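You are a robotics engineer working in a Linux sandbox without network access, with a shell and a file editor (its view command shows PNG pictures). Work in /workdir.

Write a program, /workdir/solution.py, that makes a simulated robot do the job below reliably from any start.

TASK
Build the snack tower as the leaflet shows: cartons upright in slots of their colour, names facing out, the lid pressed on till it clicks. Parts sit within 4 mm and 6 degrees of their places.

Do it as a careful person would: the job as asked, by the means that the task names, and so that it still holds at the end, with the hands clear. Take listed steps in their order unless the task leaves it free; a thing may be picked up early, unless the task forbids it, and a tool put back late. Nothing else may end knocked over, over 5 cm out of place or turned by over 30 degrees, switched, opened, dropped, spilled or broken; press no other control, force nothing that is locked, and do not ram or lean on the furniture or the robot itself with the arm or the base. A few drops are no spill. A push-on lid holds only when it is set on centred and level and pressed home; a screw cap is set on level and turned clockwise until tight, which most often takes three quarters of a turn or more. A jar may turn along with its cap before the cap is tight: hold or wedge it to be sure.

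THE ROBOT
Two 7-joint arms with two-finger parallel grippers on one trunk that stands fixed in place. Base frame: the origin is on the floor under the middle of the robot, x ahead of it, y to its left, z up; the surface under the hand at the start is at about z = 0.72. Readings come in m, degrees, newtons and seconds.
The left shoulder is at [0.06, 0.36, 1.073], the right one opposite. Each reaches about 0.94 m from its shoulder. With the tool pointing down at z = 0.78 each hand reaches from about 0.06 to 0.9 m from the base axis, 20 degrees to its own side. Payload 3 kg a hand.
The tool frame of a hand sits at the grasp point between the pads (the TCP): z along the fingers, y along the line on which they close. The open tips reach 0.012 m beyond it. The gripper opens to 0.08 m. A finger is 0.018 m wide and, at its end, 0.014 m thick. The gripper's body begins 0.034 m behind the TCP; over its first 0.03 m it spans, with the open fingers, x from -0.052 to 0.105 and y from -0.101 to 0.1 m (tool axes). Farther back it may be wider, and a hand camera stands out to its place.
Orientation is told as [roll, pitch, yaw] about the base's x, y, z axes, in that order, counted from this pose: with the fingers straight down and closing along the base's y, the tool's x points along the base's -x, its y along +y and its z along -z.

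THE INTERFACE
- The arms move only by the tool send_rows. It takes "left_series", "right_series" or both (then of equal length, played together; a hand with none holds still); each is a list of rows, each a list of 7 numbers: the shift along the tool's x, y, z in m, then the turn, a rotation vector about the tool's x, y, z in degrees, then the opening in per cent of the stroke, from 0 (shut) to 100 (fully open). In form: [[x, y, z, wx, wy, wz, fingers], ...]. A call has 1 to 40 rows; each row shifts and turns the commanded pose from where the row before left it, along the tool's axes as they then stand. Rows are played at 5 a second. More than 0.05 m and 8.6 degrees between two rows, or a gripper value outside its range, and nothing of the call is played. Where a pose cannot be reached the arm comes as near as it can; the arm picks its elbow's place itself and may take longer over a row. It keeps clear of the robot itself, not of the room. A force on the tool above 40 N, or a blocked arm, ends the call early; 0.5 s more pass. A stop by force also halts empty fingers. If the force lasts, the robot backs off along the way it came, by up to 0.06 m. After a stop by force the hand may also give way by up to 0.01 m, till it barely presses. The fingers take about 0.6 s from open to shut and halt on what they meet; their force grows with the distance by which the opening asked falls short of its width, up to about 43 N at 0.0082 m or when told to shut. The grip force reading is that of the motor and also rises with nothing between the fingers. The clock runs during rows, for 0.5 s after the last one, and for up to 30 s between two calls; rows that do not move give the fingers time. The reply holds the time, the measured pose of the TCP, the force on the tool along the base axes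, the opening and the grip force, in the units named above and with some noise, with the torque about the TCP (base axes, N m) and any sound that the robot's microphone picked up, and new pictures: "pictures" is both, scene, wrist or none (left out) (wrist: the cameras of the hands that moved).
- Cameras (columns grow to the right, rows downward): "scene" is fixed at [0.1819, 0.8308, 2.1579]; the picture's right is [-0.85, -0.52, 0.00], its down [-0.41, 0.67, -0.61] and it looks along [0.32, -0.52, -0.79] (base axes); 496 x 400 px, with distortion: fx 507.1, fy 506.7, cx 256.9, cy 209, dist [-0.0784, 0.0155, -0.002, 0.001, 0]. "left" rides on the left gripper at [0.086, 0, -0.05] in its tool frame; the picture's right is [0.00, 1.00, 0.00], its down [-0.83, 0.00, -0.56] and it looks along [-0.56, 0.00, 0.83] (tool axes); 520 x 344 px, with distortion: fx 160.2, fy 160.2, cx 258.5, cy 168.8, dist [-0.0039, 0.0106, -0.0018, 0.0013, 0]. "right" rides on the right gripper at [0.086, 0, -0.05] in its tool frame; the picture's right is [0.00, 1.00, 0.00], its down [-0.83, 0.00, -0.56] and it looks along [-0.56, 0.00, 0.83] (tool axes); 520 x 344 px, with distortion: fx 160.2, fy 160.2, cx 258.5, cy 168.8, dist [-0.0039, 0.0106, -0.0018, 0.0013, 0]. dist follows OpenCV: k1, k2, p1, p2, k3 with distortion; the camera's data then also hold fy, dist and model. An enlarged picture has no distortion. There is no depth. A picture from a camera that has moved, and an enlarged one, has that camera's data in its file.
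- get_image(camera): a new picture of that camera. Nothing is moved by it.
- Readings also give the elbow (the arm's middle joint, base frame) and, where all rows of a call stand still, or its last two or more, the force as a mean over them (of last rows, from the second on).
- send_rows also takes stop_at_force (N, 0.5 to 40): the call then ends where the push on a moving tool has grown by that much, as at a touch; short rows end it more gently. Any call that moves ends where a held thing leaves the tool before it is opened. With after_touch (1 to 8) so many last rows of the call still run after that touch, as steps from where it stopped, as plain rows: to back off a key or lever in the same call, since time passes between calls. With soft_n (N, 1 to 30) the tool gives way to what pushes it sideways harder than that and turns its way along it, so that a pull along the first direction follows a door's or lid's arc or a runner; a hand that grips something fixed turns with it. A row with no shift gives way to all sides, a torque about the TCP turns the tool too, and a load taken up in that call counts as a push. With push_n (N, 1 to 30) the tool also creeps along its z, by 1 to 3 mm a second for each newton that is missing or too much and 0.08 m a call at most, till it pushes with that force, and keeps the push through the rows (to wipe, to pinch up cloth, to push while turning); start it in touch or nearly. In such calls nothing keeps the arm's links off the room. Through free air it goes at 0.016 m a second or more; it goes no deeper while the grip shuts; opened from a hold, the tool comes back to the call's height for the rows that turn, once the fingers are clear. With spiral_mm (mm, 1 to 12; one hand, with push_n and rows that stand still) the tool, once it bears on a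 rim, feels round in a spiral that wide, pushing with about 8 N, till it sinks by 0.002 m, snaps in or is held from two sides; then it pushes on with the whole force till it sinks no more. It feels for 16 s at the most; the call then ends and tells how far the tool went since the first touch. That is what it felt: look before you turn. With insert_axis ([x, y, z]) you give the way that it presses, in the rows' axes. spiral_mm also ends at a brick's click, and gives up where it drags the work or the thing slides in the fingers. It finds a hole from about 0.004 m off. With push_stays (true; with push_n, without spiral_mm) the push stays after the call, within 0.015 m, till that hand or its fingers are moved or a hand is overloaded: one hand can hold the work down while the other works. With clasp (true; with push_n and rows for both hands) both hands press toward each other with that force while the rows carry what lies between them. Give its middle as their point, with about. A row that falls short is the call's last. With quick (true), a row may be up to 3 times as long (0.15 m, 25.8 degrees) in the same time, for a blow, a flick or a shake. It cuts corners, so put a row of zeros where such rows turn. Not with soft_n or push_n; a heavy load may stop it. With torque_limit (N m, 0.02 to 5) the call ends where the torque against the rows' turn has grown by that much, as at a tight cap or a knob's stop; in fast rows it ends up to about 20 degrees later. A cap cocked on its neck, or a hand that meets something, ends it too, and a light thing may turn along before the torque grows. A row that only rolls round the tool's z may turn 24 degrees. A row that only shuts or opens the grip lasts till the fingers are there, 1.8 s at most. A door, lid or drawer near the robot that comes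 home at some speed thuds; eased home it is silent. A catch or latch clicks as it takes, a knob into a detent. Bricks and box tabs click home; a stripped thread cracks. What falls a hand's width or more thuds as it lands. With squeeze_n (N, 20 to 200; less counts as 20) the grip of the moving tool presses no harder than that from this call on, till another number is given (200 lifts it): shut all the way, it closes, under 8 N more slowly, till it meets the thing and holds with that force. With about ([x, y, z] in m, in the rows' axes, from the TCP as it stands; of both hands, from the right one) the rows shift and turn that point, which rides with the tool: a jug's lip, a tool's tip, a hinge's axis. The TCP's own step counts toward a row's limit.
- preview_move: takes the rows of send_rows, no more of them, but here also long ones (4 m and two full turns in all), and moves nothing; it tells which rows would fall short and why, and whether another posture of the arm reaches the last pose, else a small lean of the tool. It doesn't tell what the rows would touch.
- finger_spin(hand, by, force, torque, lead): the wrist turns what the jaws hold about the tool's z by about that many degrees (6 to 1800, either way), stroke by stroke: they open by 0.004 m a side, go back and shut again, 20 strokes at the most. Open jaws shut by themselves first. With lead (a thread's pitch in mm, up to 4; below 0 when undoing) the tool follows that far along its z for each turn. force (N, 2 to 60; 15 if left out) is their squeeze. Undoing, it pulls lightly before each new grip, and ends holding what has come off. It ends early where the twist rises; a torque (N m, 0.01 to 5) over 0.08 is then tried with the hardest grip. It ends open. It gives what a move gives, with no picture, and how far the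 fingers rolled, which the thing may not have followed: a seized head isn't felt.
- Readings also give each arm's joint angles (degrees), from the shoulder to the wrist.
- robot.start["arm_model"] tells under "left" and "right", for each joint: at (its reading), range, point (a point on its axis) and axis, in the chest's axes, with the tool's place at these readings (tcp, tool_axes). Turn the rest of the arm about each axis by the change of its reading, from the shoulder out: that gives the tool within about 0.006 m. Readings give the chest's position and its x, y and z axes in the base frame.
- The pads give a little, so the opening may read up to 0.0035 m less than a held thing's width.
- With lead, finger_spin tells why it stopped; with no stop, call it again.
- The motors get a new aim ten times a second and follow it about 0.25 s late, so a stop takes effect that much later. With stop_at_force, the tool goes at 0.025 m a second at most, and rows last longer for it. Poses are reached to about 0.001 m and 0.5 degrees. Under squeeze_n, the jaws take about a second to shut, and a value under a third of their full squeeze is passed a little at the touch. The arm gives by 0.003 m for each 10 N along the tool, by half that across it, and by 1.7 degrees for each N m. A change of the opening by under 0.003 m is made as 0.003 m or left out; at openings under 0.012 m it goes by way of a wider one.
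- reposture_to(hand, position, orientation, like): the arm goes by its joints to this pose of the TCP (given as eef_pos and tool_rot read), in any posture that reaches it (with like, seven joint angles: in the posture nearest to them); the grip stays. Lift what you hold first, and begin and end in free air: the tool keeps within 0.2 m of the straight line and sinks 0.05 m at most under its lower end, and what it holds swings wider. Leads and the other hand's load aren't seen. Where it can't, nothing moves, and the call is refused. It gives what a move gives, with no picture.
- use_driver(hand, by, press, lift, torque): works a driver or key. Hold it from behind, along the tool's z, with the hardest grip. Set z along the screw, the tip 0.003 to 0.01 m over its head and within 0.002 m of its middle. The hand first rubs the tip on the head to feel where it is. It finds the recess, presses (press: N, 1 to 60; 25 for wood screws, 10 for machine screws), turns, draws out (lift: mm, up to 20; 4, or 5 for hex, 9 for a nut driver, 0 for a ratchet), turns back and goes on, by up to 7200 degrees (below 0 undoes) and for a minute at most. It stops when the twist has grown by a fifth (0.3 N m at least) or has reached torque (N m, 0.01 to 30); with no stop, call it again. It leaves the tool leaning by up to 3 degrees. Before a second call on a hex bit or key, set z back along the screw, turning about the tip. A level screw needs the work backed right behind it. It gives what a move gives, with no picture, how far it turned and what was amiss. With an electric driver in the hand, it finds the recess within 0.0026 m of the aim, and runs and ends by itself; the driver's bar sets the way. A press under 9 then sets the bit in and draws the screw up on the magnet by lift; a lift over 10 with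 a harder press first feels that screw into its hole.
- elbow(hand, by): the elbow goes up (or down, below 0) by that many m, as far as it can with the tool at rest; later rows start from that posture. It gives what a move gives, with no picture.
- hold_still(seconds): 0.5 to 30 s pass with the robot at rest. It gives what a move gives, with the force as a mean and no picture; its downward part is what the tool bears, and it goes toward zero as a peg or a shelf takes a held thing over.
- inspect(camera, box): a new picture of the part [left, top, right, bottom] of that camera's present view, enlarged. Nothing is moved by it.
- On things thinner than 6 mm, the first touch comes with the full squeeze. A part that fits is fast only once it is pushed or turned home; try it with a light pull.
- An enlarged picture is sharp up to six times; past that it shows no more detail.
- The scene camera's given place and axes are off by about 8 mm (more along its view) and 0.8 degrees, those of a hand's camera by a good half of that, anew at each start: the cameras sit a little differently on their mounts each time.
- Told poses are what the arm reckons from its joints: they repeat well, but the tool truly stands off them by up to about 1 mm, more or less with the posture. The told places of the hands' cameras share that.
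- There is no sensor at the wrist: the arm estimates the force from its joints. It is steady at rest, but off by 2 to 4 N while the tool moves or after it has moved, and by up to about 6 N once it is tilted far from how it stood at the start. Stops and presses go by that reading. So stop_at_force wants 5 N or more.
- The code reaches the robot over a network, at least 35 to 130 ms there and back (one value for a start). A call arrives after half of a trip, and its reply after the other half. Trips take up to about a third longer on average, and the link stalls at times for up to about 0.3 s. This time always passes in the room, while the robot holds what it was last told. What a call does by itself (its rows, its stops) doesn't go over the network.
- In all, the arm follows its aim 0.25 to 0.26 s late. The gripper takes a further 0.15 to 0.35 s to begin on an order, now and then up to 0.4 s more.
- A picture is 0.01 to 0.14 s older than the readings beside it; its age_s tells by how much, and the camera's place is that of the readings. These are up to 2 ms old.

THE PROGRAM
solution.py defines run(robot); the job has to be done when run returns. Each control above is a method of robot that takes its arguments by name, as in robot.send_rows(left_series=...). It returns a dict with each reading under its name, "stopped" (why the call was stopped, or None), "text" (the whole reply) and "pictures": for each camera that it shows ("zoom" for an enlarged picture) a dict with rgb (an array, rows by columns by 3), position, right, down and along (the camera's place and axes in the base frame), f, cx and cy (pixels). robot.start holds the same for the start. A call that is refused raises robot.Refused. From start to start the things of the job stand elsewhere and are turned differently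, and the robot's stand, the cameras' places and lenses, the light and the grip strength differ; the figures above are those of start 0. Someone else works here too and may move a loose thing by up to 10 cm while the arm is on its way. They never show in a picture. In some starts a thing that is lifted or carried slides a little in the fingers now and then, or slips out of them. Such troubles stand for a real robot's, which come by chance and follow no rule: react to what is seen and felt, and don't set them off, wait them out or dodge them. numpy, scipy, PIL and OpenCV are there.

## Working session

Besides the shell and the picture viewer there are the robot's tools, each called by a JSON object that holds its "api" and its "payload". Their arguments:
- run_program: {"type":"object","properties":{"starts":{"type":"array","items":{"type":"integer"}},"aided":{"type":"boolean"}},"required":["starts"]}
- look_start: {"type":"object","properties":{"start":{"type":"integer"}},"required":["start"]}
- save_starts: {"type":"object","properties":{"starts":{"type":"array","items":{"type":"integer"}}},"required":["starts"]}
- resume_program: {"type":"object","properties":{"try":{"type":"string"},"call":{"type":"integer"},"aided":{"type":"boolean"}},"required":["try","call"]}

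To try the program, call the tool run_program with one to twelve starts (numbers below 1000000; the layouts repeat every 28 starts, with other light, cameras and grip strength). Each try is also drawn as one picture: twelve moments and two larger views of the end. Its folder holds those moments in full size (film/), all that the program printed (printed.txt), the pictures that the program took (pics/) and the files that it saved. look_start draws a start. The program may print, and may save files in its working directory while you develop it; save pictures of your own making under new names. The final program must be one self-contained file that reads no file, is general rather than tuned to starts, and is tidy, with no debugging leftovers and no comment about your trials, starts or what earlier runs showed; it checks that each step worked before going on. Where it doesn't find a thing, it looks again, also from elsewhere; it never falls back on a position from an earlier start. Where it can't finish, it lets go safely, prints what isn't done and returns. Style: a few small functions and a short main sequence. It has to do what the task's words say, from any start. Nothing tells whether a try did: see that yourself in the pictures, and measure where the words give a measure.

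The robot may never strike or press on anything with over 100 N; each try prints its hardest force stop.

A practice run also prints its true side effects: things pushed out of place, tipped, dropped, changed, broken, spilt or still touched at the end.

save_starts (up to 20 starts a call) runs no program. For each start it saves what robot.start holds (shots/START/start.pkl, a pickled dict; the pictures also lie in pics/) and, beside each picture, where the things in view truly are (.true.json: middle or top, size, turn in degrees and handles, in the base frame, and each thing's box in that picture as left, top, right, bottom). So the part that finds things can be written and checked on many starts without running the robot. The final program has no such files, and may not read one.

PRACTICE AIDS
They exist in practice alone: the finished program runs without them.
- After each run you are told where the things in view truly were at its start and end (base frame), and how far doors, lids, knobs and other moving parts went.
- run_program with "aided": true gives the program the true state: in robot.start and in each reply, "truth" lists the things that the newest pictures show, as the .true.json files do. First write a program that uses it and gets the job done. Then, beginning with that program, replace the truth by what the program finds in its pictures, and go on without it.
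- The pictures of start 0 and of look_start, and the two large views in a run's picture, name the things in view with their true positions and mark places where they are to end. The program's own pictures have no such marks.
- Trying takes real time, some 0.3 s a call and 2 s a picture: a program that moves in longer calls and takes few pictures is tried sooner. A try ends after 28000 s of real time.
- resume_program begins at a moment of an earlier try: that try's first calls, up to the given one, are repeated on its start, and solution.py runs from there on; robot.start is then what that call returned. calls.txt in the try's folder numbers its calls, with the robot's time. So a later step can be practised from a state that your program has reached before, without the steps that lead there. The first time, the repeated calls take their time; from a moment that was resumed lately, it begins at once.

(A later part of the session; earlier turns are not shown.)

```bash
cd /workdir && cat src/30_reach.py src/40_arm.py src/50_plan.py
```

```text
# ---------------------------------------------------------------- reach and clearance

SIDES = {"left": 1, "right": -1}
UPPER_ARM, FOREARM, WRIST_OFFSET, HAND_LENGTH = 0.3266, 0.3928, 0.088, 0.207
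TIGHT, TIGHTEST = 0.0015, -0.002  # gaps that the generous balls below must keep, as a rule and as a last resort
LONGEST = 0.713  # from shoulder to wrist with the elbow still a little bent
FOREARM_RADII = 0.055, 0.055, 0.08, 0.07, 0.07
HAND = np.array([  # balls that fill the hand: x, y, z, radius
    *product((-0.006, 0.006), np.linspace(-0.088, 0.088, 14), [-0.0475], [0.0135]),
    *product([0], np.linspace(-0.083, 0.083, 10), (-0.07, -0.096), [0.021]),
    *product([0], (-0.03, 0, 0.03), [-0.092], [0.031]),
    *product([-0.039], (-0.004, 0.004), (-0.056, -0.07), [0.014]),
    *product((0.088, 0.098), [0], (-0.06, -0.069), [0.0135]),
    *[(x, 0, 0.44 * x - 0.105, 0.009) for x in (0.04, 0.052, 0.064, 0.076)],
    *[(0.03 * np.cos(a), 0.03 * np.sin(a), -0.124, 0.016) for a in np.arange(8) * np.pi / 4],
    *product([0], [0], (-0.15, -0.18, -0.21, -0.25), [0.047]),
    *product([0], (0.05, 0.07), [-0.133], [0.023]), *product([0], (-0.06, -0.08), [-0.12], [0.011])])
FINGERS = np.array([(x, side * y, z, r) for x in (-0.003, 0.003) for side in (-1, 1) for y, z, r in (
    (0.007, 0.005, 0.007), (0.009, -0.004, 0.0085), (0.014, -0.015, 0.0095), (0.018, -0.026, 0.0095))])


def hand_balls(opening):
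    spread = np.r_[np.zeros(len(HAND)), np.sign(FINGERS[:, 1]) / 2][:, None] * [0, 1, 0, 0]
    return np.vstack([HAND, FINGERS]) + np.multiply.outer(opening, spread)


def posture(side, poses):
    """For tool poses, with the elbow up: wrist, elbow, spare reach, spare joint travel, last joint."""
    side = np.asarray(side)[..., None]
    shoulder = [0.06, 0, 1.073] + side * [0, 0.36, 0]
    axis = poses[..., :3, 2]
    knuckle = poses[..., :3, 3] - HAND_LENGTH * axis
    forearm = unit(knuckle - shoulder)
    for _ in range(6):
        offset = unit(forearm - dot(forearm, axis) * axis)
        wrist = knuckle - WRIST_OFFSET * offset
        span = np.linalg.norm(wrist - shoulder, axis=-1, keepdims=True)
        out = (wrist - shoulder) / span
        over = unit(UP - dot(UP, out) * out)
        along = (span ** 2 + UPPER_ARM ** 2 - FOREARM ** 2) / (2 * span)
        rise = np.sqrt(np.maximum(UPPER_ARM ** 2 - along ** 2, 0.002))
        slope = np.arctan2(rise, span - along) + np.radians(12.1)
        forearm = np.cos(slope) * out - np.sin(slope) * over
    roll = np.degrees(np.arccos(np.clip(dot(unit(np.cross(axis, forearm)), np.cross(over, -out)), -1, 1)))
    bend = np.degrees(np.arccos(np.clip(dot(forearm, axis), -1, 1)))
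    spin = np.degrees(np.arctan2(-side * dot(offset, poses[..., :3, 1]), -dot(offset, poses[..., :3, 0])))
    spin = wrap(spin + 45)
    travel = np.minimum.reduce([100 - roll, bend, 164 - abs(spin)])
    return wrist, shoulder + along * out + rise * over, LONGEST - span[..., 0], travel[..., 0], spin[..., 0]


def clearance(side, poses, balls, solids, enough=0.03):
    """Least gap between the solids and the forearm or the balls that ride with the tool."""
    wrist, elbow = posture(side, poses)[:2]
    across = 0.045 * unit(np.cross(poses[:, :3, 2], elbow - wrist))
    forearm = [wrist + across, wrist - across] + [wrist + t * (elbow - wrist) for t in (0.2, 0.4, 0.6)]
    centres = np.concatenate([apply(poses, balls[..., :3]), np.stack(forearm, 1)], 1)
    radii = np.broadcast_to(np.r_[balls.reshape(-1, *balls.shape[-2:])[0, :, 3], FOREARM_RADII], centres.shape[:2])
    x, y, z = np.ascontiguousarray(np.moveaxis(centres, -1, 0), np.float32)
    reach = np.float32(radii + enough)
    lowest, gaps = z - reach, np.full(radii.shape, enough)
    for pose, (width, depth, bottom, top) in solids:
        spread = np.hypot(width, depth or 0) / 2
        slant = np.hypot(*pose[:2, 2])
        near = lowest < pose[2, 3] + top + slant * spread
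        near &= (x - pose[0, 3]) ** 2 + (y - pose[1, 3]) ** 2 < (reach + spread + slant * top) ** 2
        if near.any():
            gap = distance(centres[near], [(pose, (width, depth, bottom, top))]) - radii[near]
            gaps[near] = np.minimum(gaps[near], gap)
    return gaps.min(1)


def strain(side, poses):
    """Cost of poses near the end of the reach or of a joint, across the body or far tilted; infinite if beyond."""
    wrist, _, reach, travel, _ = posture(side, poses)
    cost = sum(np.maximum(excess, 0) for excess in (1 - reach / 0.01, 2 - travel / 20, -3 * side * wrist[..., 1],
                                                    11 + 20 * poses[..., 2, 2]))
    near_other_arm = (side * wrist[..., 1] < -0.2) | (side * poses[..., 1, 3] < -0.26)
    return np.where((reach < 0) | (travel < 15) | near_other_arm, np.inf, cost)


def efforts(grips, places, play, solids):
    """For each place of a part and each grip, the cost of coming straight down to it, or infinity."""
    poses = np.array(places)[:, None] @ grips.hold
    sides, widths = [np.broadcast_to(values, poses.shape[:2]) for values in (grips.side, grips.width)]
    cost = np.maximum(strain(sides, poses), strain(sides, raised(poses, 0.09))) + grips.cost / 2
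    gap = np.where(np.isfinite(cost), 0.014, TIGHTEST)
    for height in (0, 0.025, 0.06):
        free = gap > TIGHTEST
        if free.any():
            balls = hand_balls(widths[free] + play)
            gap[free] = np.minimum(gap[free], clearance(sides[free], above(poses[free], height), balls, solids, 0.014))
    return cost + np.select([gap > TIGHT, gap > TIGHTEST], [4 * (1 - gap / 0.014) ** 2, 50 - gap / 0.0002], np.inf)


# ---------------------------------------------------------------- moving


class Surprise(Exception):
    """Things are not as they were last seen."""


class Stuck(Exception):
    """The job can't go on."""


def glide(side, start, end, step=0.03, turn=7.5):
    """Poses from start to end; the hand turns the way round that its last joint allows."""
    yaws = [yaw_of(pose @ DOWN) for pose in (start, end)]
    leans = [Rotation.from_matrix((pose @ DOWN @ frame(yaw=-yaw))[:3, :3]).as_rotvec()
             for pose, yaw in zip((start, end), yaws)]
    spin = side * (posture(side, end)[4] - posture(side, start)[4])
    spin += wrap(yaws[1] - yaws[0] - spin)
    shift, lean = end[:3, 3] - start[:3, 3], leans[1] - leans[0]
    angle = np.hypot(spin, np.degrees(np.linalg.norm(lean)))
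    count = int(max(np.linalg.norm(shift) / step, angle / turn)) + 1
    return [nudge(np.r_[start[:3, 3] + t * shift, leans[0] + t * lean]) @ frame(yaw=yaws[0] + t * spin) @ DOWN
            for t in np.arange(1, count + 1) / count]


def within_reach(side, poses, spare=0.0):
    """The poses, drawn toward the shoulder where they lie too far out."""
    poses = np.array(poses)
    for _ in range(3):
        inward = unit([0.06, 0.36 * side] - poses[:, :2, 3])
        poses[:, :2, 3] += inward * np.maximum(spare - posture(side, poses)[2], 0)[:, None]
    return poses


def route(side, start, end, balls, solids):
    """Up, across and down, at the least height that keeps the hand and its load clear."""
    lowest, best = max(start[2, 3], end[2, 3]), (-np.inf, None)
    for height in np.arange(lowest, max(lowest, 1.16) + 0.001, 0.02):
        tops = [raised(pose, height - pose[2, 3]) for pose in (start, end)]
        way = within_reach(side, [tops[0], *glide(side, *tops, 0.008, 3)])
        gaps, steps = clearance(side, way, balls, solids), 0.002 * np.arange(len(way))
        ends = np.maximum(gaps[[0, -1]], 0.004) - 0.003
        spare = (gaps - np.minimum(np.minimum(ends[0] + steps, ends[1] + steps[::-1]), 0.02)).min()
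        if spare > best[0] + 0.002 or spare >= 0:
            best = spare, tops
        if spare >= 0:
            break
    corners = [start, *best[1], end]
    legs = [glide(side, a, b) for a, b in zip(corners, corners[1:]) if not np.allclose(a, b, atol=1e-4)]
    return [*within_reach(side, [start] + [pose for leg in legs for pose in leg + leg[-1:]])[1:-1], end]


class Arm:
    def __init__(self, robot, name):
        self.robot, self.name, self.side = robot, name, SIDES[name]
        self.reply, self.heard = robot.start, ""
        self.aim, self.opening = self.pose(), self.gap()
        self.first_pose = self.aim
        self.mount = np.eye(4)  # how the camera truly sits against its told place
        self.grey = None  # how it shows the table
        self.load, self.hold = None, None  # the part in the fingers, and the tool's pose in that part's frame
        self.way_back = None  # the move that would return it
        self.home = frame(0.45, 0.52 * self.side, 1.11) @ DOWN

    def pose(self):
        roll, pitch, yaw = self.reply[self.name + "_tool_rot"]
        return frame(*self.reply[self.name + "_eef_pos"], yaw, pitch, roll) @ DOWN

    def gap(self):
        return self.reply[self.name + "_finger_gap"]

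    def force(self):
        return self.reply[self.name + "_ft_force"][2]

    def holds(self):
        return self.gap() - self.opening > 0.0006

    def play(self, poses, **options):
        """Sends the tool through the poses; tells whether it got through without a stop."""
        rows = []
        for a, b in zip([self.aim, *poses], poses):
            step = inv(a) @ b
            turn = Rotation.from_matrix(step[:3, :3]).as_rotvec(degrees=True)
            rows.append(np.r_[step[:3, 3], turn, np.clip(self.opening / 0.0008, 0, 100)].tolist())
        for first in range(0, len(rows), 40):
            self.reply = self.robot.send_rows(**{self.name + "_series": rows[first:first + 40]}, **options)
            self.heard += self.reply.get("heard") or ""
            if self.reply["stopped"]:
                self.aim = self.pose()
                return False
        off = change_of(inv(poses[-1]) @ self.pose())
        self.aim = poses[-1] @ nudge(off * (1 if np.linalg.norm(off[:3]) > 0.002 else 0.25))
        return True

    def slide(self, end, step=0.02, **options):
        """A straight move."""
        return self.play(glide(self.side, self.aim, end, step, step * 350) + [end], **options)

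    def fingers(self, opening, **options):
        self.opening = opening
        self.play([self.aim], **options)

    def grasp(self, kind, width):
        """Shuts the fingers on a part; on a carton only so far that it stays whole, and step by step if held askew."""
        if kind not in CARTONS:
            return self.fingers(0, squeeze_n=200)
        square = max(size for size in SHAPES[kind][0][:2] if size < width + 0.0005)
        for size in np.arange(square, width + 0.002, 0.003)[::-1]:
            self.fingers(size - 0.0045, squeeze_n=20)
            if self.gap() - self.opening > 0.0013:
                break

    def travel(self, end, solids):
        """Goes to the pose clear of the solids, and arrives with the elbow up, where the arm is truest."""
        if not self.play(route(self.side, self.aim, end, self.balls(), solids)):
            raise Surprise(self.reply["stopped"])
        if apart(self.aim, end)[0] > 0.025:
            self.reply = self.robot.reposture_to(
                hand=self.name, position=self.home[:3, 3].tolist(), orientation=[0, 0, 0],
                like=list(self.robot.start[self.name + "_joint angles"]))
            self.aim = self.pose()
            raise Surprise(f"the {self.name} arm fell short")
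        if np.linalg.norm(posture(self.side, end)[1] - self.reply[self.name + "_elbow"]) > 0.06:
            self.reply = self.robot.elbow(hand=self.name, by=0.2)
            self.aim = self.pose()
            self.slide(end)

    def balls(self):
        """Balls that fill the hand and what it carries, in the tool's frame."""
        balls = hand_balls(max(self.gap(), self.opening))
        if self.load:
            rim = apply(inv(self.hold), outline(self.load)[0][::3, 0])
            balls = np.vstack([balls, np.c_[rim, np.full(len(rim), 0.004)]])
        return balls

    def look(self, at=None):
        """The camera's whole view, or an enlarged part of it around a point."""
        box = [0, 0, 520, 344]
        if at is not None:
            u, v = map(int, np.clip(self.view_from(self.pose()).project(at[None])[0], (100, 66), (420, 278)))
            box = [u - 100, v - 66, u + 100, v + 66]
        picture = self.robot.inspect(camera=self.name, box=box)["pictures"]["zoom"]
        if self.load:
            self.load.pose = self.pose() @ inv(self.hold)
        return View(self, picture, self.pose(), self.gap())

    def view_from(self, pose):
        """The view, as far as its geometry goes, that the camera would have with the tool at this pose."""
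        picture = dict(self.robot.start["pictures"][self.name])
        first = self.first_pose
        for key in ("right", "down", "along"):
            picture[key] = (pose @ inv(first))[:3, :3] @ picture[key]
        picture["position"] = apply(pose @ inv(first), np.array([picture["position"]]))[0]
        return View(self, picture, pose, self.gap())


# ---------------------------------------------------------------- planning

PICK_PLAY, RELEASE_PLAY = 0.011, 0.006  # how much wider than the part the fingers open
FRAIL = 0.045  # gripped across this much, a carton is easily crushed
DETOUR = 5.0  # the cost of setting a part down on the way
HAND_ROOM = (0.24, None, 0, 1)  # the space to keep free around a place where the hand will work
ORDER = ["large tier", *STEPS]
TIER_RIM = np.vstack([ring(0.092, 0.01)[::2, 0], [(x, -0.111, 0.01) for x in np.linspace(-0.028, 0.028, 5)]])
Move = namedtuple("Move", "cost part grip end seat", defaults=[None] * 4)
NO_MOVE = Move(np.inf)


def grip_table(rows):
    return np.rec.array([(side, *row) for side in SIDES.values() for row in rows],
                        [("side", int), ("hold", float, (4, 4)), ("width", float), ("cost", float)])


@cache
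def grips(kind):
    """Ways to hold a standing part squarely: the arm's side, the tool's pose in the part's frame, ..."""
    height, widths, most = GRIPS[kind]
    return grip_table([(frame(z=height, yaw=turn, pitch=tilt) @ DOWN, width, (tilt / 22) ** 2 + 1.5 * (width > FRAIL))
                       for turn, width in widths.items() for tilt in range(-most, most + 1, 10)])


@cache
def skew_grips(kind):
    """Ways to take a box by its corners: good for lifting it out of a tight place, not for putting it in."""
    width, depth, _, _ = SHAPES[kind][0]
    rows = [(frame(x=shift, z=GRIPS[kind][0], yaw=turn + skew, pitch=tilt) @ DOWN,
             abs(frame(yaw=turn + skew)[:2, 1]) @ [width, depth],
             2 + (tilt / 35) ** 2 + (skew / 20) ** 2 + 60 * abs(shift))
            for turn, skew, tilt in product(range(0, 360, 90), range(-30, 31, 5), range(-55, 56, 5))
            for shift in ((0,) if turn % 180 or width == depth else (-0.01, 0, 0.01))]
    return grip_table([row for row in rows if kind not in CARTONS or row[1] < FRAIL or np.isclose(row[1], width)])


@cache
def lying_grips(kind):
    """Ways to take a fallen box: from above or leaning over one end, with the fingertips clear of the table."""
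    width, depth, _, height = SHAPES[kind][0]
    leans = [*product([height - 0.012], range(35, 106, 10)), *product([height / 2], range(70, 111, 10)),
             *product([0.012], range(75, 146, 10))]
    return grip_table([(frame(z=along, yaw=turn) @ frame(x=side * out, pitch=side * tilt) @ DOWN, between,
                        2 * (along < height - 0.012) + 60 * out)
                       for turn, (between, across) in zip(range(0, 360, 90), [(depth, width), (width, depth)] * 2)
                       for out in {max(0.0165 - across / 2, 0), max(0.0165 - across / 2, across / 2 - 0.008)}
                       for side in (-1, 1) for along, tilt in leans])


@cache
def stick_grips():
    """Ways to pinch the fallen topper's stick just under the card, with a corner of the fingertips."""
    leans = [*product([0.041], [0.009], range(35, 91, 5)), *product([0.032], [-0.009], range(95, 146, 5))]
    return grip_table([(frame(z=along, yaw=turn, pitch=side * tilt) @ frame(x=side * corner, z=0.012) @ DOWN, 0.0044, 0)
                       for turn, side, (along, corner, tilt) in product((90, 270), (-1, 1), leans)])


def presses(part):
    """Ways to hold the shut fingertips just over a fallen box once it lies flat."""
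    height = SHAPES[part.kind][0][3]
    spots = apply(settled(part), np.outer((0.016, height / 2, height - 0.016), UP))
    return grip_table([(inv(part.pose) @ frame(x, y, 2 * z - TABLE + 0.003, yaw, tilt)
                        @ frame(x=-0.009 * np.sign(tilt), z=0.012) @ DOWN, 0.0, (tilt / 25) ** 2)
                       for (x, y, z), yaw, tilt in product(spots, range(0, 360, 15), range(-50, 51, 10))])


def grips_for(part, skew=False):
    """The ways to hold the part as it is; those like grips that have failed on it more than once cost more."""
    if part.fallen():
        ways = (stick_grips() if part.kind == "topper" else lying_grips(part.kind)).copy()
    else:
        ways = (skew_grips if skew else grips)(part.kind).copy()
    failures = sum((ways.side == grip.side) & (abs(ways.hold - grip.hold).max((1, 2)) < 0.4) for grip in part.tried)
    ways.cost += DETOUR * np.maximum(failures - 1, 0)
    return ways


def best_move(part, ends, solids, seat=None, extra=0, skew=False):
    """The cheapest way to bring the part to one of the end poses."""
    ways = grips_for(part, skew)
    take = efforts(ways, [part.pose], PICK_PLAY, solids)[0]
    best = np.argsort(take)[:max(np.isfinite(take).sum(), 1)][:16 if skew else 120]
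    costs = take[best] + efforts(ways[best], ends, RELEASE_PLAY, solids) + np.reshape(extra, (-1, 1))
    end, way = np.unravel_index(costs.argmin(), costs.shape)
    return Move(costs.min(), part, ways[best[way]], ends[end], seat)


def cheapest(moves):
    return min(moves, key=lambda move: move.cost, default=NO_MOVE)


def alike(kind, pose):
    """The poses in which a part fills a seat equally well."""
    count = SYMMETRY.get(kind, 1)
    return [pose @ frame(yaw=360 * i / count) for i in range(count)]


def tower(base):
    """The parts of the finished tower on a large tier at this pose."""
    parts = [Part("large tier", base)]
    for kind, (holder, seats, _) in STEPS.items():
        under = next(part for part in parts if part.kind == holder)
        parts += [Part(kind, under.pose @ seat) for seat in seats]
    return parts


class Scene:
    """What stands where, and the moves that lead from there to the tower."""

    def __init__(self, parts):
        self.parts = parts
        self.ground = cv2.convexHull(np.float32([part.pose[:2, 3] for part in parts if part.kind in ORDER]))

    def solids(self, *but):
        return solids_of(self.parts, *but) + [(frame(), (4, 4, 0, TABLE - 0.002))]

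    def within(self, points):
        """How far the points lie within the ground that the parts stood on at first."""
        return np.apply_along_axis(lambda point: cv2.pointPolygonTest(self.ground, tuple(point[:2]), True), -1, points)

    def one(self, kind):
        return next(part for part in self.parts if part.kind == kind)

    def loose(self, kinds=STEPS):
        return [part for part in self.parts if part.kind in kinds and part.seat is None]

    def fallen(self):
        return [part for part in self.loose(BOXES) if part.fallen()]

    def built(self):
        return [part for part in self.parts if part.seat is not None or part.kind == "large tier"]

    def shift(self, part, pose):
        """Notes a part's new pose; the parts of the tower go together."""
        change = pose @ inv(part.pose)
        for moved in self.built() if part in self.built() else [part]:
            moved.pose = change @ moved.pose

    def open_seats(self, kind):
        holder, seats, _ = STEPS[kind]
        taken = [part.seat for part in self.parts if part.kind == kind]
        return {i: self.one(holder).pose @ seat for i, seat in enumerate(seats) if i not in taken}

    def outlook(self, kind, base, *but):
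        """The solids as they will stand when this kind's time comes, and each grip's cost at each of its seats."""
        earlier, plan = ORDER[:ORDER.index(kind)], tower(base)
        solids = (self.solids(*but, *[part for part in self.parts if part.kind in [*earlier, kind]])
                  + solids_of(part for part in plan if part.kind in earlier))
        seats = [part for part in plan if part.kind == kind]
        return solids, np.array([efforts(grips(kind), alike(kind, seat.pose), RELEASE_PLAY,
                                         solids + solids_of(seats, seat)).min(0) for seat in seats])

    def onward(self, kind, poses, base):
        """For each pose of a loose part, the cost of going from there into each seat when its time comes."""
        solids, give = self.outlook(kind, base)
        return (efforts(grips(kind), poses, PICK_PLAY, solids)[:, None] + give).min(-1)

    def free_places(self, part, keep_clear, radius):
        """A few poses among the parts on the table with room for this one and the fingers."""
        cells = AREA[::5, ::5].reshape(-1, 3)
        cells = cells[self.within(cells) > -0.01]
        room = distance(cells + 0.015 * UP, solids_of(self.parts, part) + keep_clear) - radius
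        worth = np.minimum(room, 0.05) - 0.05 * np.linalg.norm(cells - part.pose[:3, 3], axis=1)
        spots = []
        for i in np.argsort(-worth):
            if room[i] > 0.012 and len(spots) < 12 and all(np.linalg.norm(cells[i] - s) > 0.05 for s in spots):
                spots.append(cells[i])
        return [frame(*spot, yaw) for spot in spots for yaw in range(0, 360, 120 if part.kind in ROUND else 30)]

    def aside(self, part, seat=None, base=None, keep_clear=()):
        """The move to a free place from which the part can later go into the seat, or into any."""
        base = self.one("large tier").pose if base is None else base
        ends = self.free_places(part, [(base, HAND_ROOM), *keep_clear], SHAPES[part.kind][0][0] / 2)
        if not ends or part.kind == "topper" or part.fallen() and not part.read:
            return NO_MOVE
        later = self.onward(part.kind, ends, base)
        later = np.minimum(later, 2 * DETOUR).mean(1) / 2 if seat is None else later[:, seat]
        return cheapest(best_move(part, ends, self.solids(part), None, later, skew)
                        for skew in {False, part.kind in BOXES})

    def turn_round(self, part, goals=None):
        """The move that lays a fallen part down where it is easier to stand up, on the table or at these goals."""
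        places = self.free_places(part, [] if part.read else part.solids(), 0.045 if part.kind in BOXES else CARD)
        ways, solids = grips_for(part), self.solids(part)
        ends = [laid(part.kind, place, turn + flip) for place in places
                for turn, _, _ in rests(part.kind) for flip in (0, 180)]
        if not ends:
            return NO_MOVE
        ways = ways[ways.cost < 1]
        later = efforts(ways, ends, PICK_PLAY, solids) + efforts(ways, goals or places, PICK_PLAY, solids).min(0)
        return best_move(part, ends, solids, None, later.min(1))

    def drag(self, part):
        """The move that draws a lying box over the table, under the fingertips, to where it can be gripped."""
        if abs(part.pose[2, 2]) > 0.3:
            return NO_MOVE
        ways, solids, rim = presses(part), self.solids(part), outline(part)[0][:, 0]
        start = efforts(ways, [part.pose], 0, solids)[0]
        easiest, flat, moves = np.argsort(start)[:40], inv(part.pose) @ settled(part), []
        for heading in range(0, 360, 15):
            path = np.array([frame(*far * frame(yaw=heading)[:3, 0]) @ part.pose for far in np.arange(7) * 0.02])
            gaps = distance(apply(path @ flat, rim), solids_of(self.parts, part)).min(1)
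            inside = self.within(path[:, :3, 3])
            free = (gaps >= min(gaps[0], 0.004)) & (inside >= min(inside[0], -0.03))
            path = path[np.logical_and.accumulate(free)]
            costs = np.maximum.accumulate(efforts(ways[easiest], path, 0, solids))
            costs += efforts(grips_for(part), path @ flat, PICK_PLAY, solids).min(1, keepdims=True)
            moves += [Move(cost.min(), part, ways[easiest[cost.argmin()]], end) for cost, end in zip(costs, path)][1:]
        return cheapest(moves)

    def unblock(self, part, seat=None):
        """The move that sets a neighbour aside, to free a grip of the part where it is, or in the seat at this pose."""
        pose, play = (part.pose, PICK_PLAY) if seat is None else (seat, RELEASE_PLAY)
        near = [other for other in self.loose(ORDER[:-1]) if other is not part and apart(other.pose, pose)[0] < 0.25]
        ways = grips_for(part)
        costs = np.array([efforts(ways, [pose], play, self.solids(part, *near) + extra)[0]
                          for extra in [[], *map(Part.solids, near)]])
        guilty = costs[1:] > costs[0] + 3
        room = [(upright(pose @ frame(z=0.04), TABLE), HAND_ROOM)]
        moves = [self.aside(other, keep_clear=room) if hinders.any() else NO_MOVE
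                 for other, hinders in zip(near, guilty)]
        prices = DETOUR + np.minimum([move.cost for move in moves], 6 * DETOUR)
        way = np.where(guilty.any(0), costs[0] + prices @ guilty, np.inf).argmin()
        move = cheapest(move for move, hinders in zip(moves, guilty[:, way]) if hinders)
        if move.part and part.fallen():  # the hand leans far out over a fallen part
            room.append((upright(pose @ ways.hold[way] @ frame(z=-0.12), TABLE), HAND_ROOM))
            move = self.aside(move.part, keep_clear=room)
        return move._replace(cost=move.cost + max(costs[0, way], DETOUR))

    def stand_up(self, part):
        """The move to make now for a fallen box."""
        move, turn = self.aside(part), self.turn_round(part)
        move = cheapest([move, turn._replace(cost=turn.cost + DETOUR / 2)])
        if move.cost > 3 * DETOUR:
            drag = self.drag(part)
            move = cheapest([move, self.unblock(part), drag._replace(cost=drag.cost + 2 * DETOUR)])
        return move

    def next_move(self, kind):
        """The move to make now for this step: into a seat if it can be, else one that prepares it."""
        parts, seats = self.loose([kind]), self.open_seats(kind)
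        extra = (0, 3) if kind == "topper" and not parts[0].fallen() else 0  # best keep its front toward the robot
        direct = {(part, i): best_move(part, alike(kind, seat), self.solids(part), i, extra)
                  for part in parts for i, seat in seats.items()}
        pairs = min((list(zip(order, seats)) for order in permutations(parts)),
                    key=lambda pairs: sum(min(direct[pair].cost, DETOUR + 2) for pair in pairs))
        move = cheapest(direct[pair] for pair in pairs)
        if move.cost > DETOUR:
            detour = cheapest(self.turn_round(part, alike(kind, seats[i])) if part.fallen() else self.aside(part, i)
                              for part, i in pairs)
            if detour.cost > DETOUR:
                detour = cheapest([detour, *(self.unblock(part, at) for part, i in pairs for at in (None, seats[i]))])
            move = move if move.cost < detour.cost + DETOUR / 2 else detour
        return move

    def rescue(self, kind):
        """The move for a part of a later step that the growing tower would shut in, if there is one."""
        base = self.one("large tier").pose
        for part in self.loose(ORDER[ORDER.index(kind) + 1:]):
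            if apart(part.pose, base)[0] < 0.22:
                now, later = [efforts(grips(part.kind), [part.pose], PICK_PLAY, solids).min()
                              for solids in (self.solids(part), self.outlook(part.kind, base, *self.loose())[0])]
                if later > max(now + 1, DETOUR - 1) and (move := self.aside(part)).cost < 2 * DETOUR:
                    return move
        return None

    def hardship(self, base, bound=np.inf):
        """The cost of the hardest seat of a tower on a large tier at this pose."""
        worst = 0
        for kind in ("green", "purple", "topper", "yellow", "column"):
            solids, give = self.outlook(kind, base, *self.loose())
            if kind == "topper":
                give = (give + efforts(grips(kind), [self.one(kind).pose], PICK_PLAY, solids)) / 2
            worst = max(worst, 2 * give.min(1).max())
            if worst >= bound:
                break
        return worst

    def tier_move(self):
        """The slide of the large tier that brings all seats in reach, if one is needed, and what is in its way."""
        tier = self.one("large tier")
        best, in_way, options = Move(self.hardship(tier.pose)), [], []
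        for x, y, turn in product(np.arange(-6, 1) * 0.015, np.arange(-2, 3) * 0.02, range(-60, 61, 20)):
            cost = 2.5 + np.hypot(x, y) / 0.05 + abs(turn) / 60
            if cost < best.cost:
                path = np.array([frame(t * x, t * y) @ tier.pose @ frame(yaw=t * turn) for t in (0.35, 0.7, 1)])
                hit = [part for part in self.parts if part is not tier and apart(part.pose, path[-1])[0] < 0.36
                       and distance(apply(path, TIER_RIM), part.solids()).min() < 0.006]
                if all(part.kind in ORDER[:-1] for part in hit):
                    options.append((cost + 2 * len(hit), path[-1], hit))
        for cost, end, hit in sorted(options, key=lambda option: option[0]):
            if cost + 0.5 < best.cost and (cost := cost + self.hardship(end, best.cost - cost)) < best.cost:
                move = best_move(tier, [end], self.solids(tier, *hit))
                if cost + move.cost / 2 < best.cost:
                    best, in_way = move._replace(cost=cost + move.cost / 2), hit
        return best, in_way
```

```bash
cd /workdir && cat src/60_job.py; cat dev/r15.py; cat dev/mklean.py
```

```text
# ---------------------------------------------------------------- the job

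HOVER = 0.045
SURE = 0.68  # a box whose outline shows less well in a survey may be lying or leaning
OVERVIEW = [(0.52, 0.28, 0), (0.6, 0.06, 0), (0.75, 0.08, -150), (0.8, 0.3, -180)]  # x, y, yaw of the left hand
SHIFTS = 0, 0.08, -0.08  # how far to the side of these places the hands look in each round
ANYTHING = [(frame(), (4, 4, 0, 0.99))]  # the space in which things on the table may be
IN_HAND = np.array([0.002, 0.001, 0.004, 0.01, 0.06, 0.03])  # how far a round part may have moved in the fingers
SUNK = np.array([0.0003, 0.001, 0.005, 0.01, 0.005, 0.03])  # a box or the topper shows either that it sank
SWUNG = np.array([0.002, 0.001, 0.0005, 0.01, 0.04, 0.03])  # or, once a touch has told its height, that it swung
PIVOTED = np.array([0.003, 0.002, 0.003, 0.03, 0.15, 0.03])  # one that lay may hang askew
IN_SEAT = np.array([0.002, 0.002, 0.0005, 0.02, 0.02, 0.08])
TRIES = [(0, 0), (0, 0), (0.002, 0), (-0.002, 0), (0, 0.002), (0, -0.002), (0.004, 0), (-0.004, 0)]  # y: along the grip


class Job:
    def __init__(self, robot):
        self.arms = {side: Arm(robot, name) for name, side in SIDES.items()}
        self.scene, self.missing, self.moves = None, [], 0
        self.doubted = []  # places where a part seemed to be missing

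    def solids(self, *but):
        return self.scene.solids(*but) if self.scene else ANYTHING

    def call_up(self, side):
        """The arm of that side, with the other one out of its way."""
        other = self.arms[-side]
        if apart(other.aim, other.home)[0] > 0.02:
            other.travel(other.home, self.solids())
        return self.arms[side]

    # ------------------------------------------------------------ looking

    def overview(self, shift):
        views = []
        for side in sorted(self.arms, key=lambda side: -apart(self.arms[side].aim, self.arms[side].home)[0]):
            arm = self.call_up(side)
            if arm.aim[2, 3] < 0.99:
                arm.travel(within_reach(side, [raised(arm.aim, 0.99 - arm.aim[2, 3])])[0], self.solids())
            arm.opening = 0.08
            for x, y, yaw in OVERVIEW:
                arm.travel(frame(x - abs(shift) / 2, side * (y + shift), 1.04, side * yaw) @ DOWN, ANYTHING)
                views.append(arm.look())
            arm.grey = table_grey(views[-len(OVERVIEW):]) if arm.grey is None else arm.grey
        return views

    def calibrate(self, views):
        """Finds the large tier, and by it how the cameras truly sit."""
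        arms = list(self.arms.values())
        for tier, _ in candidates(views, "large tier", 5, [], *MARKS["large tier"][1:]):
            fit(views, tier, [], scope=0.012, arms=arms)
            if fit(views, tier, [], scope=0.008, arms=arms) > 0.5:
                return tier
            for arm in arms:
                arm.mount = np.eye(4)
        return None

    def first_survey(self):
        views, missing = [], ["large tier"]
        for shift in SHIFTS:
            views = views[-2 * len(OVERVIEW):] + self.overview(shift)
            if tier := self.calibrate(views):
                parts = [tier]
                if not (missing := complete(views, parts, SURE) and complete(views, parts)):
                    break
        else:
            raise Stuck("not found: " + ", ".join(missing))
        self.scene = Scene(parts)
        parts.append(Part("stand", raised(self.scene.one("topper").pose, -0.006)))
        for side in (views[-1].arm.side, -views[-1].arm.side):
            arm = self.call_up(side)
            for yaw in (-140, -60, 20):
                pose = frame(*tier.pose[:2, 3], 0.94, side * yaw) @ DOWN @ frame(x=-0.03)
                pose = within_reach(side, [pose], 0.01)[0]
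                if clearance(side, pose[None], arm.balls(), self.solids())[0] > 0.02:
                    arm.travel(pose, self.solids())
                    views.append(arm.look())
        share = fit(views, tier, solids_of(parts, tier), arms=list(self.arms.values()))
        face_bow(views, tier, solids_of(parts, tier))
        if share < 0.6 or self.update(views):
            self.survey()

    def update(self, views, least=0.72):
        """Measures every part anew, and searches for those that have left their places; names the missing."""
        scene, parts, tier = self.scene, self.scene.parts, self.scene.one("large tier")
        if not self.confirm(views, tier):
            if not (found := find(views, tier.kind, 1, [])):
                return [tier.kind]
            face_bow(views, found[0], solids_of(scene.loose()))
            scene.shift(tier, found[0].pose)
        parts[:] = [part for part in parts if part.kind not in STEPS or (
            self.confirm(views, part, SURE) if part.seat is None else not self.likeness(views, part)[0] < 0.3)]
        region = scene.within(AREA) > -0.14
        for kind in complete(views, parts, SURE, region):
            if kind in BOXES:
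                parts += find_fallen(views, kind, solids_of(parts), region, least)
            elif kind == "topper":
                parts += find_fallen_topper(views, solids_of(parts), region)
        missing = complete(views, parts, region=region)
        for part in scene.loose():
            if part.kind == "topper" and not part.fallen():
                scene.one("stand").pose = upright(part.pose, TABLE)
            if part.kind in CARTONS and not part.fallen():
                read_print(views, part, solids_of(parts))
        return missing

    def survey(self):
        """Looks from more and more places till all parts are found, or fallen ones that may hide the rest."""
        views = []
        for shift in SHIFTS:
            views = views[-2 * len(OVERVIEW):] + self.overview(shift)
            self.missing = self.update(views, 0.65) if shift == SHIFTS[-1] else self.update(views)
            if not self.missing or self.scene.fallen() and "topper" not in self.missing:
                return
        raise Stuck("not found: " + ", ".join(self.missing))

    def likeness(self, views, part, slack=ON_TABLE, scope=0.003):
        """How well the views bear out the part about where it was, and the pose that they show."""
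        twin = copy(part)
        return match(views, twin, solids_of(self.scene.parts, part), slack, scope), twin.pose

    def confirm(self, views, part, least=0.5):
        """Whether the part is still about where it was; if so, its pose is refined."""
        share, pose = self.likeness(views, part, LEANING if part.kind == "topper" else ON_TABLE)
        if part.kind in CARTONS and share < 0.85:
            rival, there = best_nearby(views, Part(part.kind, pose), solids_of(self.scene.parts, part))
            if rival > share + 0.12:
                part.pose = there if part.fallen() else part.pose
                return False
        if share > max(least, 0.55):
            self.scene.shift(part, pose)
        return not share <= least

    def doubt(self, part):
        """Raises Surprise for a part that a view missed, unless a survey has since found it in that very place."""
        if all(apart(part.pose, place)[0] > 0.005 for place in self.doubted):
            self.doubted.append(part.pose)
            raise Surprise(f"the {part.kind} is not where it was")

    def check_around(self, view, *but):
        """Looks whether the parts near the hand are still where they were."""
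        for part in self.scene.loose(ORDER[:-1]):
            if part not in but and apart(part.pose, view.told)[0] < 0.33:
                if self.likeness([view], part, ON_TABLE / 5, 0.002)[0] < 0.25:
                    self.doubt(part)

    def vantage(self, arm, poses, points, otherwise):
        """Of the poses that the arm can take, the first from which it sees most of the points."""
        poses, solids = np.array(poses), self.solids(arm.load)
        poses = poses[np.isfinite(strain(arm.side, poses)) & (clearance(arm.side, poses, arm.balls(), solids) > 0.012)]
        seen = []
        for pose in poses:
            load = Part(arm.load.kind, pose @ inv(arm.hold)).solids() if arm.load else []
            seen.append(arm.view_from(pose).shows(points, solids + load).mean())
        return next((pose for pose, share in zip(poses, seen) if share >= 0.8 * max(seen)), otherwise)

    def looks_at(self, arm, part, pose, from_sides=False):
        """The view of the part from this pose, or else, as always for the flat topper, views from both sides of it."""
        views = []
        for aside in (0.045, -0.045) if from_sides or part.kind == "topper" else ():
            poses = [raised(pose, rise) @ frame(y=aside) for rise in (0, 0.03, 0.06)]
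            arm.travel(self.vantage(arm, poses, apply(part.pose, 0.11 * UP[None]), pose), self.solids())
            views.append(arm.look())
        arm.travel(pose, self.solids())
        return views or [arm.look()]

    def study(self, part):
        """Reads a carton's print from close by; tells whether that worked."""
        width, depth, _, height = SHAPES[part.kind][0]
        spots = np.array(list(product((-0.3 * width, 0.3 * width), [-depth / 2], (0.25 * height, 0.6 * height))))
        for pose in sorted((part.pose, part.pose @ frame(yaw=180)), key=lambda pose: pose[2, 1]) * 2:
            face = apply(pose, spots)
            front = frame(*face.mean(0)[:2], TABLE, np.degrees(np.arctan2(-pose[0, 1], pose[1, 1])))
            poses = [front @ frame(x, -out, z, 90 + yaw) @ DOWN for z in (0.14, 0.18, 0.24)
                     for out in (0.03, 0.08, -0.04) for x in (0, -0.05, 0.05) for yaw in (0, 50, -50, 180)]
            arm = self.call_up(1 if part.pose[1, 3] > -0.05 else -1)
            arm.travel(self.vantage(arm, poses, face, arm.aim), self.solids())
            view = arm.look(face.mean(0))
            if not self.confirm([view], part):
                self.doubt(part)
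            if read_print([view], part, self.solids()):
                return True
        return False

    # ------------------------------------------------------------ handling

    def come_over(self, move):
        """Brings the hand over the part, and measures it once more."""
        arm, part = self.call_up(move.grip.side), move.part
        arm.opening = move.grip.width + PICK_PLAY if move.grip.width else 0
        hover = above(part.pose @ move.grip.hold, HOVER)
        views = self.looks_at(arm, part, hover)
        if not (self.confirm(views, part) or self.confirm(views + self.looks_at(arm, part, hover, True), part)):
            self.doubt(part)
        self.check_around(views[-1], part)
        arm.slide(above(part.pose @ move.grip.hold, HOVER))
        return arm

    def reach_for(self, move):
        """Goes down around the part."""
        arm = self.come_over(move)
        if not arm.slide(move.part.pose @ move.grip.hold, 0.005, stop_at_force=8):
            arm.slide(above(arm.aim, HOVER))
            raise Surprise(f"the hand met something on its way to the {move.part.kind}")
        return arm

    def slide_tier(self, move):
        """Spreads the fingers in the large tier's socket and draws it over the table."""
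        arm, tier = self.reach_for(move), move.part
        arm.fingers(0.012, squeeze_n=200)
        arm.slide(move.end @ move.grip.hold, 0.005, stop_at_force=25)
        arm.fingers(0)
        tier.pose = upright(arm.pose() @ inv(move.grip.hold), TABLE)
        arm.slide(raised(arm.aim, 0.09))
        if not fit([arm.look()], tier, solids_of(self.scene.parts, tier), scope=0.007) > 0.6:
            raise Surprise("the large tier did not follow")

    def drag(self, move):
        """Presses the shut fingertips on a fallen box and draws it over the table."""
        arm, part = self.come_over(move), move.part
        arm.slide(raised(arm.aim, -HOVER - 0.01), 0.0015, stop_at_force=5)
        start = arm.aim
        arm.slide(frame(*(move.end - part.pose)[:2, 3]) @ start, 0.003, push_n=7, stop_at_force=15)
        part.pose = frame(*(arm.aim - start)[:2, 3]) @ settled(part)
        arm.slide(raised(arm.aim, HOVER), 0.01)
        if not self.confirm([arm.look()], part, SURE):
            raise Surprise(f"the {part.kind} lies otherwise now")

    def take(self, move):
        arm, part, hold = self.reach_for(move), move.part, move.grip.hold
        if part.kind == "topper" and part.fallen():  # its stick is so thin that the fingertips feel for the table
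            arm.slide(raised(arm.aim, -0.01), 0.001, stop_at_force=5)
            hold = inv(part.pose) @ arm.pose()
        arm.grasp(part.kind, move.grip.width)
        if part.kind in BOXES and arm.gap() < move.grip.width - 0.003:  # the fingers have turned it square
            hold = frame(*hold[:3, 3], -wrap(yaw_of(hold @ DOWN), 90)) @ frame(*-hold[:3, 3]) @ hold
        arm.load, arm.hold, arm.way_back = part, hold, move._replace(end=part.pose)
        part.read &= not (part.kind in CARTONS and part.fallen())
        if not arm.holds():
            raise Surprise(f"the fingers missed the {part.kind}")
        if part.kind == "topper" and not part.fallen():
            self.draw_out(arm)
        return arm

    def draw_out(self, arm):
        """Sets the topper upright, as its stick would bind aslant, and draws it gently out of its stand."""
        straight = upright(arm.load.pose @ frame(z=0.012), arm.load.pose[2, 3])
        arm.way_back = arm.way_back._replace(end=straight)
        if not all(arm.slide(raised(straight @ arm.hold, rise), 0.002, stop_at_force=25) for rise in (0, 0.026)):
            self.let_go(arm, PICK_PLAY)
            raise Surprise("the topper did not come out of its stand")

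    def measure_load(self, arm, slack=SUNK):
        """Looks how the part sits in the fingers."""
        part = arm.load
        slack = PIVOTED if part.fallen() else IN_HAND if part.kind in ROUND else slack
        view = arm.look()
        if not arm.holds():
            raise Surprise(f"the {part.kind} slipped out")
        pivot, give = upright(arm.pose() @ DOWN, arm.pose()[2, 3]), 0.001 * (part.kind in CARTONS)
        if fit([view], part, solids_of(self.scene.parts, part), slack, 0.005, pivot, give=give) > 0.55:
            arm.hold = inv(part.pose) @ arm.pose()
        part.pose = arm.pose() @ inv(arm.hold)
        return view

    def put_down(self, arm, move, wary=True):
        """Sets the part on the table."""
        part, goal = move.part, move.end @ move.grip.hold
        arm.travel(raised(goal, 0.03), self.solids(part))
        view = self.measure_load(arm)
        if wary:
            self.check_around(view, part)
        end = move.end if part.fallen() or part.kind == "topper" else upright(goal @ inv(arm.hold), move.end[2, 3])
        arm.slide(raised(end @ arm.hold, 0.025))
        arm.slide(raised(end @ arm.hold, -0.0005), 0.004, stop_at_force=6)
        self.let_go(arm, move.grip.width + PICK_PLAY)
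        part.pose = end
        if not self.confirm([arm.look()], part) and wary:
            self.doubt(part)

    def bring(self, arm, move):
        """Carries the part over its seat, and measures both."""
        part = move.part
        holder, depth = self.scene.one(STEPS[part.kind][0]), STEPS[part.kind][2]
        pose = raised(move.end @ arm.hold, SHAPES[part.kind][0][3] + 0.008 if part.kind in BOXES else depth + 0.035)
        if part.kind in ROUND:  # they hide what is under them
            poses = [frame(yaw=turn) @ frame(x=out) @ frame(yaw=-turn) @ raised(pose, rise) for out in (0, 0.09, 0.13)
                     for rise in (0, 0.03) for turn in range(0, 360, 30) if out or not turn]
            pose = self.vantage(arm, poses, apply(holder.pose, outline(holder)[0][:, 0]), pose)
        arm.travel(pose, self.solids(part))
        if not self.confirm([self.measure_load(arm)], holder, 0.35):
            self.doubt(holder)

    def insert(self, arm, holder, seat, depth):
        """Lowers the part into its seat by feel; returns how much it stops short."""
        part = arm.load
        goal = holder.pose @ seat @ arm.hold
        arm.travel(raised(goal, max(arm.aim[2, 3] - goal[2, 3], depth + 0.008)), self.solids(part))
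        arm.slide(raised(goal, depth + 0.015), 0.005, stop_at_force=8)
        view = self.measure_load(arm)
        hold = arm.hold
        for x, y in TRIES:
            if part.kind == "topper":
                self.confirm([view], holder)
            goal = holder.pose @ seat @ arm.hold
            goal = frame(*frame(yaw=yaw_of(goal @ DOWN))[:2, :2] @ (x, y)) @ goal
            arm.slide(raised(goal, depth + 0.005), 0.005, stop_at_force=8)
            arm.slide(raised(goal, {"lid": 0.001, "topper": -0.002}.get(part.kind, 0)), 0.003, stop_at_force=6)
            short = arm.pose()[2, 3] - goal[2, 3]
            if short < max(depth - 0.005, 0.0045):
                return short
            early = short - depth + 0.0015
            arm.hold = hold = raised(hold, early - np.clip(early, -0.002, 0.002))
            arm.slide(raised(arm.aim, 0.02))
            view = self.measure_load(arm, SWUNG)
        raise Surprise(f"the {part.kind} did not go in")

    def press(self, arm, goal):
        """Presses the lid harder and harder till it clicks."""
        rest, arm.heard = arm.force(), ""
        for depth in np.arange(0, 0.016, 0.001):
            arm.play([raised(goal, -depth)] * 2)
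            if "snap" in arm.heard or arm.force() - rest > 31:
                break
        arm.slide(goal)
        if "snap" not in arm.heard:
            raise Stuck("the lid did not click")

    def put_in(self, arm, move):
        """Sets the part into its seat in the tower, and looks whether it sits right."""
        part, grip = move.part, move.grip
        holder_kind, seats, depth = STEPS[part.kind]
        holder = self.scene.one(holder_kind)
        seat = inv(holder.pose) @ move.end
        self.bring(arm, move)
        short = self.insert(arm, holder, seat, depth)
        if not arm.holds():
            raise Surprise(f"the {part.kind} slipped out")
        if part.kind == "lid":
            self.press(arm, holder.pose @ seat @ arm.hold)
        elif short > 0.002:  # it sticks half way: let it sink by itself, and set it straight
            arm.fingers(grip.width + RELEASE_PLAY)
            arm.slide(holder.pose @ seat @ grip.hold, 0.004, stop_at_force=6)
            arm.grasp(part.kind, grip.width)
        self.let_go(arm, grip.width + RELEASE_PLAY)
        part.pose, part.seat = holder.pose @ seats[move.seat], move.seat
        share, pose = self.likeness(self.looks_at(arm, part, arm.aim), part, IN_SEAT)
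        off, angle = apart(part.pose, pose)
        if share < 0.4 or off > 0.004 or angle > 6:
            raise Surprise(f"the {part.kind} does not sit right")

    def let_go(self, arm, opening):
        part, arm.load = arm.load, None
        part.pose = arm.pose() @ inv(arm.hold)
        arm.fingers(opening)
        if part.kind == "topper":  # its card may be right over the fingertips
            arm.slide(arm.aim @ frame(z=-0.02), 0.005)
        arm.slide(raised(arm.aim, HOVER), 0.01)

    def carry_out(self, move):
        self.moves += 1
        if move.cost == np.inf or self.moves > 50:
            raise Stuck("no way to move the next part")
        move.part.tried.append(move.grip)
        if not move.grip.width:
            self.drag(move)
        elif move.seat is None:
            self.put_down(self.take(move), move)
        else:
            self.put_in(self.take(move), move)
        move.part.tried.clear()

    def empty_hands(self):
        """Stands what a hand still holds back where it came from."""
        for arm in self.arms.values():
            if arm.load:
                arm.play([arm.aim] * 3)  # fingers that have lost their part need a moment to shut
                if arm.holds():
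                    self.put_down(arm, arm.way_back, wary=False)
            arm.load = None

    # ------------------------------------------------------------ the steps

    def stand_up(self):
        while fallen := self.scene.fallen():
            for part in fallen:
                if not part.read:
                    self.study(part)
            self.carry_out(cheapest(map(self.scene.stand_up, fallen)))
        if self.missing:
            raise Surprise("still missing: " + ", ".join(self.missing))

    def place_tier(self):
        move, in_way = self.scene.tier_move()
        for part in in_way:
            self.carry_out(self.scene.aside(part, None, move.end, move.part.solids()))
        if move.part:
            self.slide_tier(move)

    def fill(self, kind):
        while self.scene.open_seats(kind):
            if not all(part.read or self.study(part) for part in self.scene.loose([kind])):
                raise Surprise(f"the print on a {kind} carton can't be read")
            self.carry_out(self.scene.rescue(kind) or self.scene.next_move(kind))

    def build(self):
        """Takes the leaflet's steps; after a surprise it looks at everything anew and goes on."""
        for attempt in range(15):
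            try:
                if attempt:
                    self.empty_hands()
                    self.survey()
                self.stand_up()
                if len(self.scene.built()) == 1:
                    self.place_tier()
                for kind in STEPS:
                    self.fill(kind)
                return
            except Surprise as surprise:
                print("Looking again:", surprise)
        raise Stuck("too much went wrong")

    def withdraw(self):
        """Lets go of what the hands hold and takes them clear of the table."""
        for _ in range(3):
            with suppress(Surprise):
                self.empty_hands()
                for arm in self.arms.values():
                    arm.travel(arm.home, self.solids())
                return

    def undone(self):
        seated = [part.kind for part in self.scene.built()] if self.scene else []
        return [kind for kind, (_, seats, _) in STEPS.items() if seated.count(kind) < len(seats)]


def run(robot):
    job = Job(robot)
    try:
        job.first_survey()
        job.build()
    except (Stuck, Surprise, robot.Refused) as reason:
        print("Stopped:", reason)
    job.withdraw()
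    print("Not in place: " + ", ".join(job.undone()) if job.undone() else "The tower is built.")
from lv import *
OLD=[('067_start23',83),('022_start0',21),('022_start12',21),('022_start3',21),('022_start10',21),('026_start59',32),('032_start64',15),('032_start67',42),('067_start21',77)]
STEEP=[('073_start%d'%s,-16) for s in(1,4,10,13,17,19,22)]
def case(run,i0,n=8):
    V=logged(run);W=V[i0:][:n];T={}
    for v in W:
        for t in v.truth:
            if t['name'].split()[0] in KIND and t['centre'][2]>.7: T[t['name'],tuple(np.round(t['centre'],2))]=t
    T=list(T.values());down=[t for t in T if (t.get('tilt') or 0)>5]
    first=[v for v in V if v.parts][0].parts
    parts=true_parts([t for t in T if t not in down])+[p for p in W[-1].parts if p.kind in('rack','leaflet','stand')]
    for p,t in zip(parts,[t for t in T if t not in down]):
        if p.kind in CARTONS: p.pose[2,3]=t['foot_top_z'][0]
    return W,parts,[t for t in sorted(down,key=lambda t:-t['size'][1]) if KIND[t['name'].split()[0]] in BOXES],Scene(first).within(AREA)>-.14
def judge(p,down):
    c=apply(p.pose,np.array([[0,0,SHAPES[p.kind][-1][3]/2]]))[0]
    u=min([t for t in down if KIND[t['name'].split()[0]]==p.kind],key=lambda t:np.linalg.norm(c-t['centre']))
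    tilt=np.degrees(np.arccos(abs(p.pose[2,2])));ut=min(u['tilt'],180-u['tilt'])
    return np.linalg.norm(c-u['centre'])*1000,tilt,ut
def check(run,i0,n=8):
    W,parts,down,R=case(run,i0,n)
    for t in down:
        k=KIND[t['name'].split()[0]];t0=time.time();K=solids_of(parts);F=find_fallen(W,k,K,R,.65);parts+=F
        s='%s %s z%.3f tilt %s %.0fs'%(run,k,t['centre'][2],t['tilt'],time.time()-t0)
        for p in F:
            e,a,b=judge(p,down);s+=' err %.0f tilt %.0f/%s share %.2f %s'%(e,a,b,match(W,copy(p),K),'ok' if e<4 and abs(a-b)<5 else 'WRONG')
        print(s+' NONE'*(not F),flush=True)
if __name__=='__main__':
    for c in eval(sys.argv[1]): check(*c)
# builds a practice program that leans cartons on taller things, and looks at them from the survey's places
import subprocess,sys
subprocess.run('/workdir/mk.sh')
open('/workdir/solution.py','a').write('''
RECOVER=%s
def _run(robot):
    job=_T['job']=Job(robot);job.first_survey();sc=job.scene
    rng=np.random.default_rng(int(robot.start['left_eef_pos'][0]*1e4));rng.random()
    for kind in [k for k in map(str,rng.permutation(['yellow','green','purple','green'])) if sc.loose([k])][:3]:
        w,d,_,h=SHAPES[kind][0];ends=[];rim=outline(Part(kind,frame()))[0][:,0]
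        face=np.array([(x*w/2,y*d/2,z*h) for x in np.linspace(-1,1,9) for y in(-1,0,1) for z in np.linspace(0,1,15)]);rim=np.vstack([rim,face])
        for _ in range(150):
            sup=rng.choice([sc.one('column')]+sc.built()[1:2]+sc.built()[2:]);a=yaw_of(sup.pose)+90*rng.integers(4)+rng.normal(0,10);turn=rng.choice([0,180,0,180,90,270]);lean=rng.uniform(38,55 if turn%%180 else 72)
            for far in np.arange(.11,0,-.001):
                e=raised(laid(kind,frame(*sup.pose[:2,3],TABLE,a)@frame(y=far),turn,lean),.001);P=apply(e,rim)
                if distance(P,sup.solids()).min()<.003: break
            if distance(P,solids_of(sc.parts,sup)).min()>.002 and e[0,3]<.82 and sc.within(e[:3,3])>0: ends.append(e)
        ways=grip_table([(frame(z=h-.012,yaw=t,pitch=p)@DOWN,w if t%%180 else d,0) for t in(0,90,180,270) for p in range(-50,51,10)]);best=[]
        if not ends: print('no ends',kind);continue
        for p in sc.loose([kind]):
            if p.pose[2,2]<.99: continue
            c=efforts(ways,[p.pose],PICK_PLAY,sc.solids(p))+efforts(ways,ends,PICK_PLAY,sc.solids(p))+rng.random((len(ends),1))*10
            e,k=np.unravel_index(c.argmin(),c.shape);best.append(Move(c.min(),p,ways[k],ends[e]))
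        m=cheapest(best)
        if m.cost>45: print('no staging',kind);continue
        try:
            arm=job.take(m);arm.travel(raised(m.end@arm.hold,.03),job.solids(m.part));arm.slide(m.end@arm.hold,.005,stop_at_force=6);job.let_go(arm,m.grip.width+.011)
        except Surprise as e: print('staging:',e);job.empty_hands();break
        if not RECOVER: continue
        n=job.moves
        for attempt in range(5):
            try:
                job.empty_hands();job.survey()
                if not attempt:
                    robot.get_image(camera='scene');print(kind,'lies',[(t['centre'],t.get('tilt')) for t in robot.truth if kind in t['name'] and t.get('tilt',0)>4],[np.degrees(np.arcsin(p.pose[2,:3].clip(-1,1))).round() for p in sc.loose(BOXES) if p.pose[2,2]<.99])
                job.stand_up();print('  stood up, moves',job.moves-n);break
            except Surprise as e: print('  again:',e)
            except Stuck as e: print('  stuck:',e);job.withdraw();return
    if not RECOVER: job.overview(0);job.overview(.08)
    job.withdraw();robot.get_image(camera='scene');print([(t['name'][:6],t['centre'],t.get('tilt')) for t in robot.truth if t.get('tilt',0)>4])
'''%sys.argv[1])
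```

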